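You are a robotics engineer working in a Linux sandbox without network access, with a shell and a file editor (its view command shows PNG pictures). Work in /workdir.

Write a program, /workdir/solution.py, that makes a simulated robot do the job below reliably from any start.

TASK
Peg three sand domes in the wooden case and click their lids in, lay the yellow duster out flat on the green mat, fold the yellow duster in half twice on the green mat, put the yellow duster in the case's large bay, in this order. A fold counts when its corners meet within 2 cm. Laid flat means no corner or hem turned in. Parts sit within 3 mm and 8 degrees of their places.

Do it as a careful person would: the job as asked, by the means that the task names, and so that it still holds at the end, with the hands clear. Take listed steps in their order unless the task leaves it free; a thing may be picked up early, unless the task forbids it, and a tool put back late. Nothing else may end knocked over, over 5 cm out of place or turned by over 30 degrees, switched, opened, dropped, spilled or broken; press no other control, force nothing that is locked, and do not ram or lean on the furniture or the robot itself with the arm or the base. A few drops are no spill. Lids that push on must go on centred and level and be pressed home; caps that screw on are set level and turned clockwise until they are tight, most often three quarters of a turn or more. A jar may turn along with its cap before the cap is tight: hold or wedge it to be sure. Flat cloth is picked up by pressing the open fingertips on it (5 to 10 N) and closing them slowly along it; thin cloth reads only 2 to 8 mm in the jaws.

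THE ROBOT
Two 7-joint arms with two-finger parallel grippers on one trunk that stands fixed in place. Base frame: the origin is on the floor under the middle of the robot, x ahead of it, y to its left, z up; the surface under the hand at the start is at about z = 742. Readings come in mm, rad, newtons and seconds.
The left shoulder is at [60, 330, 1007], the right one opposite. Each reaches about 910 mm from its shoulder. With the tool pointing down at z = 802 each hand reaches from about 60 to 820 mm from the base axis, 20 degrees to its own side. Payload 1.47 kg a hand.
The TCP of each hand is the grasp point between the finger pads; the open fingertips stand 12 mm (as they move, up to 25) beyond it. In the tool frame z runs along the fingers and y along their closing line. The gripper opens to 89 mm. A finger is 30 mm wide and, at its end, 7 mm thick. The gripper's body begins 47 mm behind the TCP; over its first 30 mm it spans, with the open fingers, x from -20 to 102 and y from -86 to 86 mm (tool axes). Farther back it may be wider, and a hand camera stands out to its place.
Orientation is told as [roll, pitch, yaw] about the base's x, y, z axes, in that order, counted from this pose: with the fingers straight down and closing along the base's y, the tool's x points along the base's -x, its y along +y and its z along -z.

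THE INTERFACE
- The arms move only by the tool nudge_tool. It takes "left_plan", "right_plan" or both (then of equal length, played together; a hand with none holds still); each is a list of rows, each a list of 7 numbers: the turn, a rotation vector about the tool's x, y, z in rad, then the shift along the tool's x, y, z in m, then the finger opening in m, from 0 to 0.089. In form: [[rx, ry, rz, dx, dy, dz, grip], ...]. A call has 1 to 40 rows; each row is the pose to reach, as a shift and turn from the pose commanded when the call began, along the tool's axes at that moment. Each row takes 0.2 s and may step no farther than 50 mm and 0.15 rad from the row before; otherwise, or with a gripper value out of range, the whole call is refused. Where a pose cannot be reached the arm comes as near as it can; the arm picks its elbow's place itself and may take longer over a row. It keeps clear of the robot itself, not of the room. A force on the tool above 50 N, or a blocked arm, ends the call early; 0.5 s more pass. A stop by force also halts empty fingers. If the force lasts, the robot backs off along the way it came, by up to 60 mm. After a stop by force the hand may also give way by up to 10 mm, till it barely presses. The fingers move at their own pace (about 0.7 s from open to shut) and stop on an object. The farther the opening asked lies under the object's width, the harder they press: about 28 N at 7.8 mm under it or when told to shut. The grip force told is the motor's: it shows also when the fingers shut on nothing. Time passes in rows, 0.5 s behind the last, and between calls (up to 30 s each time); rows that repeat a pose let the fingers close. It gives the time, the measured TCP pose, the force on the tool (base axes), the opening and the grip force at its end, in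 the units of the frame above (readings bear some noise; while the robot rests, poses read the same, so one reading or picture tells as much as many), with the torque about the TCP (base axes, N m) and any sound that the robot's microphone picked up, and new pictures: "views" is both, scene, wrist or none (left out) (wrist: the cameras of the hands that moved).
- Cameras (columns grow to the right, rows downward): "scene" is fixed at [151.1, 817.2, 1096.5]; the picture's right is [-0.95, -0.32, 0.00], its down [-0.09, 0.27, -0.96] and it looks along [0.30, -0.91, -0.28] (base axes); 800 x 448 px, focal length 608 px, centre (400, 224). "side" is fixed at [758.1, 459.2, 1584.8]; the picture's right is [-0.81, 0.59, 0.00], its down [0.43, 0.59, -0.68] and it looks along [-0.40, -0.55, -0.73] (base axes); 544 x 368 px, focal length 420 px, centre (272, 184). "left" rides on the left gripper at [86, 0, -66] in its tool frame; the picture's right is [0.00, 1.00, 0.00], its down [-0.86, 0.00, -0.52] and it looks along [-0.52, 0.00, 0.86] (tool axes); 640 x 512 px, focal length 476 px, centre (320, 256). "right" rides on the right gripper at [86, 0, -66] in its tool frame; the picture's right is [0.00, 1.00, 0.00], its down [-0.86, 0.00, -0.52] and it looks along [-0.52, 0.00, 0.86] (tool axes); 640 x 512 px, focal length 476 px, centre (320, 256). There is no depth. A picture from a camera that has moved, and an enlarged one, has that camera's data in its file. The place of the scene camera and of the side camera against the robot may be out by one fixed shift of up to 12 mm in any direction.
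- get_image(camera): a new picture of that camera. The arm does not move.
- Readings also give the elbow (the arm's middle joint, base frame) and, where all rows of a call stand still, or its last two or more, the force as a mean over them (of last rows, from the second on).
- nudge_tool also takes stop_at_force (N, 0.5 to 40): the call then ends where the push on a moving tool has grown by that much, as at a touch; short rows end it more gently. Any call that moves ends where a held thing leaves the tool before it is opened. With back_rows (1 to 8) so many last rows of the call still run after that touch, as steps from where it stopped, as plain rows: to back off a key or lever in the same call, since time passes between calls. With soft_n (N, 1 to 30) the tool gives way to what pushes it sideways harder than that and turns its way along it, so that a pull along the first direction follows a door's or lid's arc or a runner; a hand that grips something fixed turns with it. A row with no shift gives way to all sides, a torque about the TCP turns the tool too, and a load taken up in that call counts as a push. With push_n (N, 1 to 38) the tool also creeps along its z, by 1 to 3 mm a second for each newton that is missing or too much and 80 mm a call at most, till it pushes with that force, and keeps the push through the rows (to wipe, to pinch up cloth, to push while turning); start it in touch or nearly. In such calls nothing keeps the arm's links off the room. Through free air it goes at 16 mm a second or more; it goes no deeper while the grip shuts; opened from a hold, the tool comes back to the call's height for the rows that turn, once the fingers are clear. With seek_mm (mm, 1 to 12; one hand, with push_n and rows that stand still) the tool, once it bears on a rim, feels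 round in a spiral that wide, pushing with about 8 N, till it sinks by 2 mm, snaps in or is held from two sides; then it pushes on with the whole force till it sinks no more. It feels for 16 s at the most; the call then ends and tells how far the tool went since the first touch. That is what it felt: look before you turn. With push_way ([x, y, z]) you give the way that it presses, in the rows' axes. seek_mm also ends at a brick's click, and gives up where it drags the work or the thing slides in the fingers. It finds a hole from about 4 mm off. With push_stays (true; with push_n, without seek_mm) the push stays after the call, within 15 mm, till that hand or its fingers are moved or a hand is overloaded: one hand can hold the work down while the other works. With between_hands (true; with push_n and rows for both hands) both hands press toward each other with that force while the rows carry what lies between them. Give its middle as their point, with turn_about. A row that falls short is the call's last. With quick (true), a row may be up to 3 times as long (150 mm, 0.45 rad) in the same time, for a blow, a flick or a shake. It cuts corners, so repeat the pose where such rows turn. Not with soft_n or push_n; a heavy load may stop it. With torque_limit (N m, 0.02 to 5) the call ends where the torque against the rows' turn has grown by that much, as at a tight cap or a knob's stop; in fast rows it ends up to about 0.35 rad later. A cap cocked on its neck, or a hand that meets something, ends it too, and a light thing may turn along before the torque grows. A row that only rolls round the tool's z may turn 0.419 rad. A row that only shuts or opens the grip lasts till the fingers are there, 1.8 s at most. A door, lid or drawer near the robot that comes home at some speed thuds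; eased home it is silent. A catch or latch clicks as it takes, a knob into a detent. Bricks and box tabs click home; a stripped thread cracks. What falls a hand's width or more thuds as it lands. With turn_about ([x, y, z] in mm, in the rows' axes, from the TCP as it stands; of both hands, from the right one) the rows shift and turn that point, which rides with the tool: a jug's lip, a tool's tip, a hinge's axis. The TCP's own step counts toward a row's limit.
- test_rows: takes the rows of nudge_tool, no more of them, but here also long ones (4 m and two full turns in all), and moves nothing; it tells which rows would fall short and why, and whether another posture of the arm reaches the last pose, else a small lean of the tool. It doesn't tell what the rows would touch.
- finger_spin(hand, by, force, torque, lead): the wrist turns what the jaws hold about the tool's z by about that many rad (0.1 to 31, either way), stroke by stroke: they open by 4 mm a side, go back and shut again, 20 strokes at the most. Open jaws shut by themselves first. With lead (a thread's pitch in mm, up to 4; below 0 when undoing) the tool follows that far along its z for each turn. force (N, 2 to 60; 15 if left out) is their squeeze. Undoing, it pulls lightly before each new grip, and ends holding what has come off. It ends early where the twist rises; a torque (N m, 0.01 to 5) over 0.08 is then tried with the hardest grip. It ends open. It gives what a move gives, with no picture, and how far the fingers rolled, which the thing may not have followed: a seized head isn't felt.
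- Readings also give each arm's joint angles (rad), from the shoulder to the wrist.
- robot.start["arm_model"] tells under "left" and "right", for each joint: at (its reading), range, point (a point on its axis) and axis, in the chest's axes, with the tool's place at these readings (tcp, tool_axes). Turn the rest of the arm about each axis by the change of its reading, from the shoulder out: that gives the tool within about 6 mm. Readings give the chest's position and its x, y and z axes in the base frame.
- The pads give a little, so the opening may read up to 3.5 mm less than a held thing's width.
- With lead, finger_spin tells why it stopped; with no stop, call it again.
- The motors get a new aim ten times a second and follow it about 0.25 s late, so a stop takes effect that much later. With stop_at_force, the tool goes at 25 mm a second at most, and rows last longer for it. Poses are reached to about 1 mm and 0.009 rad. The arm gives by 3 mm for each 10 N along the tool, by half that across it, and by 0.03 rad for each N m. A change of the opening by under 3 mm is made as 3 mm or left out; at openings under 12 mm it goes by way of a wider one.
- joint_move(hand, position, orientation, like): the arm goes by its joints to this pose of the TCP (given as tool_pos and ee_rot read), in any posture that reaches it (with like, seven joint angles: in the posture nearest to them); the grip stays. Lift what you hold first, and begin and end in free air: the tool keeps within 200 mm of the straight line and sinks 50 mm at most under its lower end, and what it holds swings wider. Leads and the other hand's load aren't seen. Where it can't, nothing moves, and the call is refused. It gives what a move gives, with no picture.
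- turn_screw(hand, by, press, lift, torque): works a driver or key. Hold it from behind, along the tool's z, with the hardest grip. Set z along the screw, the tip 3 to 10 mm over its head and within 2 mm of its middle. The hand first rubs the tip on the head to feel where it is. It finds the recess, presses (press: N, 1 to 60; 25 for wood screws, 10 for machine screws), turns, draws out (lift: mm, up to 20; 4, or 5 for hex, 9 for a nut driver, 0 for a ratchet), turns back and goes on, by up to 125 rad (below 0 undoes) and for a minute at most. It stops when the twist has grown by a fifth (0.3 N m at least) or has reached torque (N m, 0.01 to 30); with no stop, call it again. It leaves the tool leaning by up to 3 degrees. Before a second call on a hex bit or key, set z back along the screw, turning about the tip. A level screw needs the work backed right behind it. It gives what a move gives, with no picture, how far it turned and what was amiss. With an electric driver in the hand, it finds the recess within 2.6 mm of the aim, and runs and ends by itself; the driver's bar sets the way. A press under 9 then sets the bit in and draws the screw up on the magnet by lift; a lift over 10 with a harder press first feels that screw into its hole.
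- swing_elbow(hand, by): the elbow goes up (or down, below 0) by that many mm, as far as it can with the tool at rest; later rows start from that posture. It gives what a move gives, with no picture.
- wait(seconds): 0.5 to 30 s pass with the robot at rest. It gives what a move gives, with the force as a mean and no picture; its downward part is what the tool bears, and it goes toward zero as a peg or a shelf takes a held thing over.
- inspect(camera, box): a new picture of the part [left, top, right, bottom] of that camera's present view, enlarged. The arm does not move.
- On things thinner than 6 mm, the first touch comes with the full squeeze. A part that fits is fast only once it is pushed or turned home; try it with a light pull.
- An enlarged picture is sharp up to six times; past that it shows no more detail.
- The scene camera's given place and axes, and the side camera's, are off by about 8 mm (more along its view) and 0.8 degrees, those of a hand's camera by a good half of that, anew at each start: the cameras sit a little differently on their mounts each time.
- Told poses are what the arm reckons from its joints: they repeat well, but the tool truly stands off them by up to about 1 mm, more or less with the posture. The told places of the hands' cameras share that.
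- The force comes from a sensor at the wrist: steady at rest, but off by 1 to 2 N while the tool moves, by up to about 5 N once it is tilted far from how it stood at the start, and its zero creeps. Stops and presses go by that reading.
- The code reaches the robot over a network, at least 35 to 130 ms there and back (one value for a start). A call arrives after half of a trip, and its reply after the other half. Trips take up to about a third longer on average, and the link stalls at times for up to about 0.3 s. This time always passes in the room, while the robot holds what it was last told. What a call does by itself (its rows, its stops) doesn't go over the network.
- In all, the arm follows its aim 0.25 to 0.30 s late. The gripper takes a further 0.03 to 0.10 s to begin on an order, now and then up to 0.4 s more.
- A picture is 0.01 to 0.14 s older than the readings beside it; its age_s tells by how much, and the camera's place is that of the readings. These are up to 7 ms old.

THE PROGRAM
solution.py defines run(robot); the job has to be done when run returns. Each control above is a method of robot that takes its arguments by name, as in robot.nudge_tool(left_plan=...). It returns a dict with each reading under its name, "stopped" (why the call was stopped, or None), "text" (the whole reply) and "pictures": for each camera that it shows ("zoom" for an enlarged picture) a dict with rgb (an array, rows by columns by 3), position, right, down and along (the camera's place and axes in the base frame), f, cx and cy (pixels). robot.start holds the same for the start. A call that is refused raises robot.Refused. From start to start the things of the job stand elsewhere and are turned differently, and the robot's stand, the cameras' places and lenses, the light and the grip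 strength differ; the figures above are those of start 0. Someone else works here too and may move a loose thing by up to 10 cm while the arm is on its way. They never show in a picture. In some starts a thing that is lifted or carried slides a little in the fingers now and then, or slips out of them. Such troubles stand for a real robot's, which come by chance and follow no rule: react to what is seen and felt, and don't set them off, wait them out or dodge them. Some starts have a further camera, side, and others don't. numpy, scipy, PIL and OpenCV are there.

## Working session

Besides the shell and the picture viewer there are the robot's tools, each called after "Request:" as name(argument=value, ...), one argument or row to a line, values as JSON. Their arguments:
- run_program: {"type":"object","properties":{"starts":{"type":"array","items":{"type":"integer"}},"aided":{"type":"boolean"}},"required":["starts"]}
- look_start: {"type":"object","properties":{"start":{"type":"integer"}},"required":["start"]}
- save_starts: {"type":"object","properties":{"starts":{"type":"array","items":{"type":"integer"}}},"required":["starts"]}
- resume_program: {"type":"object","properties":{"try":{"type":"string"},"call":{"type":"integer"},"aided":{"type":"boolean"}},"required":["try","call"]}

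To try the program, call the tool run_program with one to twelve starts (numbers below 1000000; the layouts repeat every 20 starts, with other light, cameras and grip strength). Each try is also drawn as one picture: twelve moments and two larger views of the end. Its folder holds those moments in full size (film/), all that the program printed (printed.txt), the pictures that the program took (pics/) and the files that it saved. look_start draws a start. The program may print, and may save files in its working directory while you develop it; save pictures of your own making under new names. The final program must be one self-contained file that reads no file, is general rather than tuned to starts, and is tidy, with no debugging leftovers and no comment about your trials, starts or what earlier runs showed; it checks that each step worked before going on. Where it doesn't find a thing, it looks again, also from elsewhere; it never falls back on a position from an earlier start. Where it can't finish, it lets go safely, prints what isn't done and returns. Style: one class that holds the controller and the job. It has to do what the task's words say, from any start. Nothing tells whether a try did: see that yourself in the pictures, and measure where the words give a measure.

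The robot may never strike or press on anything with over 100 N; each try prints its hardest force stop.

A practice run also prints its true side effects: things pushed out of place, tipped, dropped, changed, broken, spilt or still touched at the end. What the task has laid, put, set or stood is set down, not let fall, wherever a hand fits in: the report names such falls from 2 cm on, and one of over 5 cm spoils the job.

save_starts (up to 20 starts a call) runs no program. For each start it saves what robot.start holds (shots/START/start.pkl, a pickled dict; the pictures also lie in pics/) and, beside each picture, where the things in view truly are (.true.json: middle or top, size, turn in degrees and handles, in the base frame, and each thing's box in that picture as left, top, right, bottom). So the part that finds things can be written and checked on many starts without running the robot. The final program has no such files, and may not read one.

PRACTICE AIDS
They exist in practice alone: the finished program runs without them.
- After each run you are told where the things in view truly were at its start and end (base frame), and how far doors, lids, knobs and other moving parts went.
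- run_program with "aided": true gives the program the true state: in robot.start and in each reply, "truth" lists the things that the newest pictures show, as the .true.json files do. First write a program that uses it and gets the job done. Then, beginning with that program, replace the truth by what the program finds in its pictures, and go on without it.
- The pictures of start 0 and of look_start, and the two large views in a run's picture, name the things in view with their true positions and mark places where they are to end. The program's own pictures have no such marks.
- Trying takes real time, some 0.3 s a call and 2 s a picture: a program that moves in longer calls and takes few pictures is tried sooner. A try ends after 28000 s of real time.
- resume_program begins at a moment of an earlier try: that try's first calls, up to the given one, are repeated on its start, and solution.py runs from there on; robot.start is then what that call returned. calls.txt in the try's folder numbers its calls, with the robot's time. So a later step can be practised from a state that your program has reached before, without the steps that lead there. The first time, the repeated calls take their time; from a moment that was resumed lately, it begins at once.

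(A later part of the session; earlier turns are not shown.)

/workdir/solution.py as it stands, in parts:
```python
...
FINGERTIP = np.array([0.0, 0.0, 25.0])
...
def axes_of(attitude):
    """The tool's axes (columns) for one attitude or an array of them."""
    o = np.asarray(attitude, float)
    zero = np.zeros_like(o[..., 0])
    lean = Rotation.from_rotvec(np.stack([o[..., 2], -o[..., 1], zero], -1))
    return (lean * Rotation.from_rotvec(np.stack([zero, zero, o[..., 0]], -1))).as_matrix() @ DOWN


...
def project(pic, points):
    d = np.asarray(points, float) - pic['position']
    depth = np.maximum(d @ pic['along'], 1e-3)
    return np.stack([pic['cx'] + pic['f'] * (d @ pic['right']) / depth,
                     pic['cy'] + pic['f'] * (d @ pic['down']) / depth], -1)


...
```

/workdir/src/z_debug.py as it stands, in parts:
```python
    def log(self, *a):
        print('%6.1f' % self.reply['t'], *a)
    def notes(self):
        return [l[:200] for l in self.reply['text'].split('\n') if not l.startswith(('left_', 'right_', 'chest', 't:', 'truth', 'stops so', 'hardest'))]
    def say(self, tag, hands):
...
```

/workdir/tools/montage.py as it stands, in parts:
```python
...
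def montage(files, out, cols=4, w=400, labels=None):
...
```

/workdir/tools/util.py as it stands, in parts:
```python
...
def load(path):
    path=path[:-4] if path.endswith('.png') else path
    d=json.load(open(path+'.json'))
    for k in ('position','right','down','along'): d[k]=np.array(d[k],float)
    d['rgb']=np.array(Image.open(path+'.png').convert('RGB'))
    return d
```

```bash
cd /workdir; for s in 0 11 5 19; do echo == $s; grep -E "close|press |shut|lifted|STOPPED" runs/007_start$s/log.txt | sed -E 's/\[[0-9.-]+, [0-9.-]+, ([0-9.]+)\] o/z\1 o/g; s/F\[[0-9.-]+, [0-9.-]+, /F/g; s/ o\[[0-9.-]+,/ o[/g' | cut -c1-200 | head -22; done
```

```text
== 0
   0.0 {'close': 'plain', 'hem': 'C', 'smooth': True, 'film': True, 'rounds': 8, 'open': 28, 'force': 6, 'stow': (22, 30, 0)}
  17.3 press r z769.3 o[ 0.0, -0.0] F5.5] w30.0 ff0.0 right joints allow a turn about the tool's z of: [3.84, -3.665]
  19.9 shut r z769.2 o[ 0.0, -0.0] F4.8] w0.0 ff22.7 right joints allow a turn about the tool's z of: [3.84, -3.665]
  20.9 lifted r z791.0 o[ 0.01, -0.0] F0.1] w0.0 ff22.8 right joints allow a turn about the tool's z of: [3.84, -3.665]
  31.8 press r z768.7 o[ 0.01, -0.0] F6.5] w30.0 ff0.1 right joints allow a turn about the tool's z of: [4.014, -3.316]
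  38.7 shut r z769.0 o[ 0.01, -0.0] F5.7] w3.2 ff4.8 right joints allow a turn about the tool's z of: [4.014, -3.316]
  39.7 reshut r z769.0 o[ 0.01, -0.0] F4.8] w3.2 ff4.5 right joints allow a turn about the tool's z of: [4.014, -3.316]
  40.7 reshut r z769.1 o[ 0.01, -0.0] F3.6] w3.2 ff4.6 right joints allow a turn about the tool's z of: [4.014, -3.316]
  41.7 reshut r z769.0 o[ 0.0, -0.0] F2.8] w3.2 ff4.6 right joints allow a turn about the tool's z of: [4.014, -3.316]
  42.6 lifted r z793.0 o[ 0.0, -0.0] F0.0] w3.2 ff4.1 right joints allow a turn about the tool's z of: [4.014, -3.316]
  61.4 press l z768.2 o[ -0.0, -0.0] F6.4] w26.0 ff0.4 | r z769.2 o[ 0.0, 0.0] F5.3] w25.6 ff0.4 left joints allow a turn about the tool's z of: [4.014, -2.793] right joints allow a turn about the too
  68.3 shut l z768.1 o[ -0.0, -0.0] F6.2] w1.6 ff28.1 | r z768.9 o[ 0.0, 0.0] F5.1] w3.6 ff10.2 left joints allow a turn about the tool's z of: [4.014, -2.793] right joints allow a turn about the tool
  69.2 reshut l z768.2 o[ -0.0, -0.0] F4.9] w1.6 ff28.1 | r z768.9 o[ 0.0, 0.0] F4.0] w3.6 ff9.8 left joints allow a turn about the tool's z of: [4.014, -2.793] right joints allow a turn about the too
  70.2 reshut l z768.0 o[ -0.0, -0.0] F3.7] w1.6 ff28.2 | r z769.1 o[ 0.0, 0.0] F2.9] w3.6 ff9.9 left joints allow a turn about the tool's z of: [4.014, -2.793] right joints allow a turn about the too
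  71.2 reshut l z768.1 o[ -0.0, -0.0] F2.9] w1.6 ff28.3 | r z769.6 o[ -0.0, -0.0] F1.5] w3.6 ff9.7 left joints allow a turn about the tool's z of: [4.014, -2.793] right joints allow a turn about the t
  72.4 lifted l z791.4 o[ -0.01, 0.0] F-0.2] w1.6 ff28.3 | r z793.7 o[ -0.0, -0.0] F0.3] w3.6 ff10.2 left joints allow a turn about the tool's z of: [4.014, -2.793] right joints allow a turn about the
  79.6 STOPPED stopped in row 2 (right hand): the force on the tool changed by as much as was asked; the commanded pose now lies on the row's line, as far along as the tool got ["left joints allow a t
  83.1 STOPPED stopped in row 7 (left hand): the held thing left the tool; the commanded pose is now the measured one ["left joints allow a turn about the tool's z of: [2.618, -3.84]", "right joints a
  97.7 press r z768.4 o[ 0.0, -0.0] F8.4] w30.0 ff0.6 right joints allow a turn about the tool's z of: [5.061, -2.443]
 100.3 shut r z768.0 o[ 0.0, -0.0] F5.0] w0.0 ff22.9 right joints allow a turn about the tool's z of: [5.061, -2.443]
 101.3 lifted r z789.8 o[ -0.0, -0.0] F0.2] w0.0 ff23.1 right joints allow a turn about the tool's z of: [5.061, -1.745]
 113.4 press r z768.3 o[ 0.0, 0.0] F6.2] w30.4 ff0.6 right joints allow a turn about the tool's z of: [5.061, -2.443]
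== 11
   0.0 {'close': 'push', 'hem': 'B', 'smooth': False, 'film': True, 'rounds': 8, 'open': 28, 'force': 10, 'stow': (22, 30, 0)}
  17.6 press r z769.1 o[ 0.0, 0.0] F6.5] w30.0 ff0.5 right joints allow a turn about the tool's z of: [2.793, -4.189]
  20.9 shut r z769.4 o[ 0.0, 0.0] F6.0] w0.9 ff1.8 right joints allow a turn about the tool's z of: [2.793, -4.189]
  21.9 reshut r z769.4 o[ 0.0, 0.0] F5.3] w0.9 ff2.1 right joints allow a turn about the tool's z of: [2.793, -4.189]
  22.9 reshut r z769.4 o[ 0.01, 0.0] F4.3] w0.9 ff1.3 right joints allow a turn about the tool's z of: [2.793, -4.189]
  23.9 reshut r z769.4 o[ 0.01, 0.0] F3.0] w0.9 ff0.9 right joints allow a turn about the tool's z of: [2.793, -4.189]
  24.9 lifted r z792.5 o[ 0.0, -0.0] F0.1] w0.3 ff0.1 right joints allow a turn about the tool's z of: [2.618, -4.014]
  36.4 press r z771.1 o[ 0.01, -0.0] F6.4] w25.5 ff0.5 right joints allow a turn about the tool's z of: [3.491, -3.316]
  39.2 shut r z770.2 o[ 0.01, -0.0] F5.2] w0.9 ff1.1 right joints allow a turn about the tool's z of: [3.491, -3.316]
  40.2 reshut r z770.3 o[ 0.01, -0.0] F3.7] w0.9 ff1.1 right joints allow a turn about the tool's z of: [3.491, -3.316]
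  41.2 reshut r z770.5 o[ 0.01, -0.0] F3.0] w0.9 ff0.6 right joints allow a turn about the tool's z of: [3.491, -3.316]
  42.2 reshut r z770.4 o[ 0.01, -0.0] F2.3] w0.9 ff1.2 right joints allow a turn about the tool's z of: [3.491, -3.316]
  43.2 lifted r z793.3 o[ 0.01, -0.0] F-0.1] w0.3 ff0.1 right joints allow a turn about the tool's z of: [3.491, -3.316]
  55.0 press r z770.5 o[ 0.0, -0.01] F7.3] w25.5 ff0.5 right joints allow a turn about the tool's z of: [3.491, -3.316]
  58.5 shut r z770.2 o[ 0.01, -0.01] F5.4] w0.0 ff22.5 right joints allow a turn about the tool's z of: [3.491, -3.316]
  59.5 lifted r z790.6 o[ -0.0, 0.0] F-0.2] w0.0 ff22.8 right joints allow a turn about the tool's z of: [3.491, -3.316]
  71.4 press r z770.4 o[ -0.0, -0.0] F6.9] w26.4 ff0.8 right joints allow a turn about the tool's z of: [3.665, -3.316]
  73.8 shut r z769.7 o[ 0.0, -0.0] F5.1] w3.3 ff3.3 right joints allow a turn about the tool's z of: [3.665, -3.316]
  74.8 reshut r z769.8 o[ -0.0, 0.0] F3.7] w3.3 ff2.8 right joints allow a turn about the tool's z of: [3.665, -3.316]
  76.3 reshut r z769.9 o[ -0.0, 0.0] F2.8] w1.5 ff27.9 right joints allow a turn about the tool's z of: [3.665, -3.316]
  77.3 lifted r z792.2 o[ -0.0, 0.0] F-0.2] w1.5 ff27.8 right joints allow a turn about the tool's z of: [3.665, -3.142]
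  97.2 press l z768.9 o[ 0.01, -0.01] F6.0] w26.1 ff0.3 | r z769.5 o[ -0.0, 0.0] F6.3] w26.1 ff0.6 left joints allow a turn about the tool's z of: [3.665, -3.316] right joints allow a turn about the t
== 5
   0.0 {'close': 'plain', 'hem': 'B', 'smooth': False, 'film': True, 'rounds': 8, 'open': 28, 'force': 6, 'stow': (8, 30, 0)}
  17.3 press r z767.7 o[ 0.01, 0.01] F7.4] w30.0 ff0.7 right joints allow a turn about the tool's z of: [3.491, -3.491]
  24.1 shut r z768.0 o[ 0.01, 0.01] F6.6] w3.6 ff2.3 right joints allow a turn about the tool's z of: [3.491, -3.491]
  25.7 reshut r z768.1 o[ 0.01, 0.01] F4.1] w2.1 ff28.2 right joints allow a turn about the tool's z of: [3.491, -3.491]
  26.7 lifted r z791.3 o[ 0.0, 0.0] F0.0] w2.1 ff27.7 right joints allow a turn about the tool's z of: [2.793, -3.316]
  46.5 press l z772.1 o[ 0.03, -0.2] F4.4] w26.1 ff0.2 | r z770.3 o[ 0.0, 0.01] F6.1] w25.5 ff0.1 left joints allow a turn about the tool's z of: [2.443, -4.189] right joints allow a turn about the to
  48.7 shut l z771.2 o[ 0.03, -0.2] F3.6] w0.0 ff22.3 | r z769.5 o[ 0.0, 0.01] F3.9] w1.5 ff27.8 left joints allow a turn about the tool's z of: [2.618, -4.189] right joints allow a turn about the too
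  49.7 lifted l z793.9 o[ 0.03, -0.2] F0.2] w0.0 ff23.1 | r z791.1 o[ -0.0, -0.0] F-0.2] w1.5 ff28.5 left joints allow a turn about the tool's z of: [2.618, -4.189] right joints allow a turn about the
  65.7 press l z770.3 o[ 0.03, -0.2] F5.7] w25.5 ff0.3 | r z770.6 o[ 0.01, -0.0] F5.7] w26.1 ff0.6 left joints allow a turn about the tool's z of: [2.443, -4.014] right joints allow a turn about the t
  67.8 shut l z769.9 o[ 0.03, -0.2] F5.1] w3.6 ff3.1 | r z772.8 o[ 0.01, 0.0] F8.7] w2.4 ff27.4 left joints allow a turn about the tool's z of: [2.618, -4.189] right joints allow a turn about the tool
  68.8 reshut l z769.9 o[ 0.03, -0.2] F4.5] w3.6 ff3.2 | r z772.9 o[ 0.01, 0.0] F7.5] w2.4 ff27.9 left joints allow a turn about the tool's z of: [2.618, -4.189] right joints allow a turn about the to
  69.8 reshut l z770.0 o[ 0.03, -0.2] F3.5] w3.6 ff3.1 | r z773.2 o[ 0.01, 0.0] F6.1] w2.4 ff27.7 left joints allow a turn about the tool's z of: [2.618, -4.189] right joints allow a turn about the to
  70.8 reshut l z770.1 o[ 0.03, -0.2] F3.3] w3.6 ff3.1 | r z773.5 o[ 0.01, 0.0] F4.6] w2.4 ff28.0 left joints allow a turn about the tool's z of: [2.618, -4.189] right joints allow a turn about the to
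  73.1 lifted l z794.4 o[ 0.03, -0.2] F0.4] w1.5 ff27.5 | r z794.8 o[ -0.0, -0.0] F-0.1] w2.4 ff28.1 left joints allow a turn about the tool's z of: [2.618, -4.014] right joints allow a turn about the
  97.2 press l z781.4 o[ 0.01, 0.0] F5.3] w27.9 ff0.6 | r z768.1 o[ 0.01, 0.0] F7.2] w25.5 ff0.7 left joints allow a turn about the tool's z of: [3.84, -3.491] right joints allow a turn about the tool
  99.3 shut l z789.5 o[ 0.0, -0.0] F17.2] w0.0 ff22.5 | r z767.8 o[ 0.01, 0.0] F5.7] w0.0 ff22.4 left joints allow a turn about the tool's z of: [3.84, -3.491] right joints allow a turn about the tool
 100.5 lifted l z802.7 o[ -0.0, 0.0] F0.8] w0.0 ff22.7 | r z790.4 o[ 0.0, 0.0] F-0.4] w0.0 ff22.8 left joints allow a turn about the tool's z of: [3.665, -3.491] right joints allow a turn about the to
 115.9 press r z769.4 o[ 0.0, -0.0] F6.4] w29.7 ff0.2 right joints allow a turn about the tool's z of: [4.887, -2.443]
 118.7 shut r z769.4 o[ 0.0, -0.0] F5.0] w0.0 ff22.8 right joints allow a turn about the tool's z of: [4.887, -2.443]
 119.7 lifted r z791.0 o[ 0.0, -0.0] F-0.1] w0.0 ff23.0 right joints allow a turn about the tool's z of: [4.887, -2.443]
 132.3 press l z782.8 o[ 0.0, -0.0] F4.0] w26.4 ff0.0 | r z768.0 o[ 0.01, -0.0] F7.5] w26.1 ff0.2 left joints allow a turn about the tool's z of: [3.84, -3.491] right joints allow a turn about the too
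 133.9 shut l z780.4 o[ 0.0, -0.0] F0.4] w0.0 ff22.5 | r z767.7 o[ 0.0, 0.0] F7.0] w0.0 ff21.0 left joints allow a turn about the tool's z of: [3.84, -3.491] right joints allow a turn about the tool's
== 19
   0.0 {'close': 'plain', 'hem': 'C', 'smooth': False, 'film': True, 'rounds': 8, 'open': 22, 'force': 6, 'stow': (22, 30, 0)}
  13.1 press r z769.6 o[ 0.01, 0.0] F6.4] w30.0 ff0.6 right joints allow a turn about the tool's z of: [3.665, -3.84]
  20.0 shut r z769.9 o[ 0.01, 0.0] F6.0] w4.0 ff4.4 right joints allow a turn about the tool's z of: [3.665, -3.84]
  21.1 reshut r z769.9 o[ 0.01, 0.0] F4.7] w3.6 ff4.0 right joints allow a turn about the tool's z of: [3.665, -3.84]
  22.1 reshut r z770.1 o[ 0.0, -0.0] F3.3] w3.6 ff3.7 right joints allow a turn about the tool's z of: [3.665, -3.84]
  23.2 reshut r z770.1 o[ 0.0, -0.0] F2.4] w3.3 ff3.5 right joints allow a turn about the tool's z of: [3.665, -3.84]
  24.2 lifted r z794.1 o[ 0.0, -0.0] F0.0] w3.3 ff2.5 right joints allow a turn about the tool's z of: [3.665, -3.665]
  43.5 press l z769.6 o[ 0.01, -0.01] F6.6] w21.4 ff0.0 | r z771.6 o[ 0.0, 0.0] F4.8] w26.1 ff0.6 left joints allow a turn about the tool's z of: [3.142, -3.491] right joints allow a turn about the to
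  45.7 shut l z768.8 o[ 0.01, -0.01] F4.5] w0.0 ff18.2 | r z770.5 o[ 0.0, 0.0] F4.6] w0.0 ff18.8 left joints allow a turn about the tool's z of: [3.142, -3.491] right joints allow a turn about the too
  46.8 STOPPED stopped in row 2 (left hand): the held thing left the tool; the commanded pose is now the measured one ["left joints allow a turn about the tool's z of: [3.142, -3.491]", "right joints 
  60.1 press r z769.3 o[ 0.0, -0.0] F6.2] w26.1 ff0.4 right joints allow a turn about the tool's z of: [1.571, -5.411]
  62.6 shut r z768.9 o[ 0.0, -0.0] F5.1] w0.0 ff18.8 right joints allow a turn about the tool's z of: [1.571, -5.411]
  63.6 STOPPED stopped in row 2 (right hand): the held thing left the tool; the commanded pose is now the measured one ["right joints allow a turn about the tool's z of: [1.571, -4.538]", 'stopped in 
  74.3 press r z771.1 o[ 0.0, -0.0] F6.5] w26.4 ff0.2 right joints allow a turn about the tool's z of: [4.014, -3.491]
  77.3 shut r z771.0 o[ 0.0, -0.0] F5.3] w2.0 ff23.1 right joints allow a turn about the tool's z of: [4.014, -3.491]
  78.4 lifted r z792.9 o[ -0.0, 0.0] F-0.2] w2.0 ff23.0 right joints allow a turn about the tool's z of: [4.014, -2.793]
  97.6 press l z768.6 o[ 0.0, -0.0] F6.3] w25.7 ff0.9 | r z772.7 o[ 0.0, -0.0] F5.3] w26.1 ff0.1 left joints allow a turn about the tool's z of: [3.665, -2.967] right joints allow a turn about the too
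 100.2 shut l z768.0 o[ 0.0, -0.0] F6.1] w0.0 ff18.9 | r z775.4 o[ 0.01, -0.0] F7.5] w7.6 ff20.5 left joints allow a turn about the tool's z of: [3.665, -2.967] right joints allow a turn about the too
 101.3 lifted l z788.3 o[ -0.01, -0.0] F-0.2] w0.0 ff18.8 | r z794.2 o[ -0.0, -0.0] F-0.3] w5.0 ff14.3 left joints allow a turn about the tool's z of: [3.665, -2.967] right joints allow a turn about t
 117.2 press r z770.0 o[ -0.0, -0.0] F6.7] w26.1 ff1.2 right joints allow a turn about the tool's z of: [5.061, -1.745]
 120.0 shut r z769.2 o[ -0.0, -0.0] F5.3] w0.0 ff18.3 right joints allow a turn about the tool's z of: [5.061, -1.745]
 121.1 lifted r z791.8 o[ 0.0, 0.0] F-0.2] w0.0 ff19.0 right joints allow a turn about the tool's z of: [5.061, -1.745]
```

```bash
cd /workdir; sed -i "s/if not l.startswith(('left_', 'right_', 'chest', 't:', 'truth', 'stops so', 'hardest'))\]/if not l.startswith(('left_', 'right_', 'chest', 't:', 'truth', 'stops so', 'hardest', 'left joints', 'right joints', 'stopped in'))]/" src/z_debug.py; cat > tools/pinches.py <<'E'
import sys,glob,re,ast; sys.path[:0]=['/workdir','/workdir/tools']
from solution import *; from util import load; from montage import montage
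def events(d):
    pics=sorted(f for f in glob.glob(d+'/p*_right.png')); k=-1; out=[]; cur={}
    for l in open(d+'/log.txt'):
        w=l.split()
        if len(w)<2: continue
        if w[1] in('ROUND','look') or w[1]=='PIC': k+=1
        if w[1] in('press','shut','lifted'):
            for m in re.finditer(r'([lr]) (\[[^\]]*\]) o(\[[^\]]*\]) F(\[[^\]]*\]) w([0-9.]+) ff([0-9.]+)',l):
                if w[1]=='press': cur[m[1]]=dict(d=d,t=w[0],h=m[1],p=np.array(eval(m[2])),o=np.array(eval(m[3])),g=float(m[5]),pic=pics[min(k,len(pics)-1)],w=0); out.append(cur[m[1]])
                else: cur[m[1]]['w']=float(m[5]); cur[m[1]]['ff']=float(m[6])
    return out
if __name__=='__main__':
    ims=[];labs=[];E=[e for d in sys.argv[2:] for e in events(d)]
    print(len(E),sum(e['w']>0.5 for e in E))
    for e in [e for e in E if (e['w']>0.5)==(sys.argv[1]=='ok')][:63]:
        pic=load(e['pic']); R=axes_of(e['o']); tip=e['p']+R@FINGERTIP; tip[2]=744
        u=project(pic,tip); S=3; M=np.array([[S,0,105-S*u[0]],[0,S,105-S*u[1]]]); im=cv2.warpAffine(pic['rgb'],M,(210,210))
        for s in(1,-1):
            q=np.array([tip+R[:,0]*a+R[:,1]*s*(e['g']/2+b) for a,b in((15,0),(15,7),(-15,7),(-15,0))]); q[:,2]=744
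            cv2.polylines(im,[((project(pic,q)-u)*S+105).astype(np.int32)],True,(255,0,0),1)
        ims.append(Image.fromarray(im)); labs.append('%s %s %s z%.0f w%.1f'%(e['d'].split('start')[1],e['t'],e['h'],e['p'][2],e['w']))
    montage(ims,'/workdir/tmp/%s.png'%('a' if sys.argv[1]=='ok' else 'b'),9,210,labs)
E
python3 tools/pinches.py ok runs/007*; python3 tools/pinches.py miss runs/007*
```

```text
134 73
134 73
```

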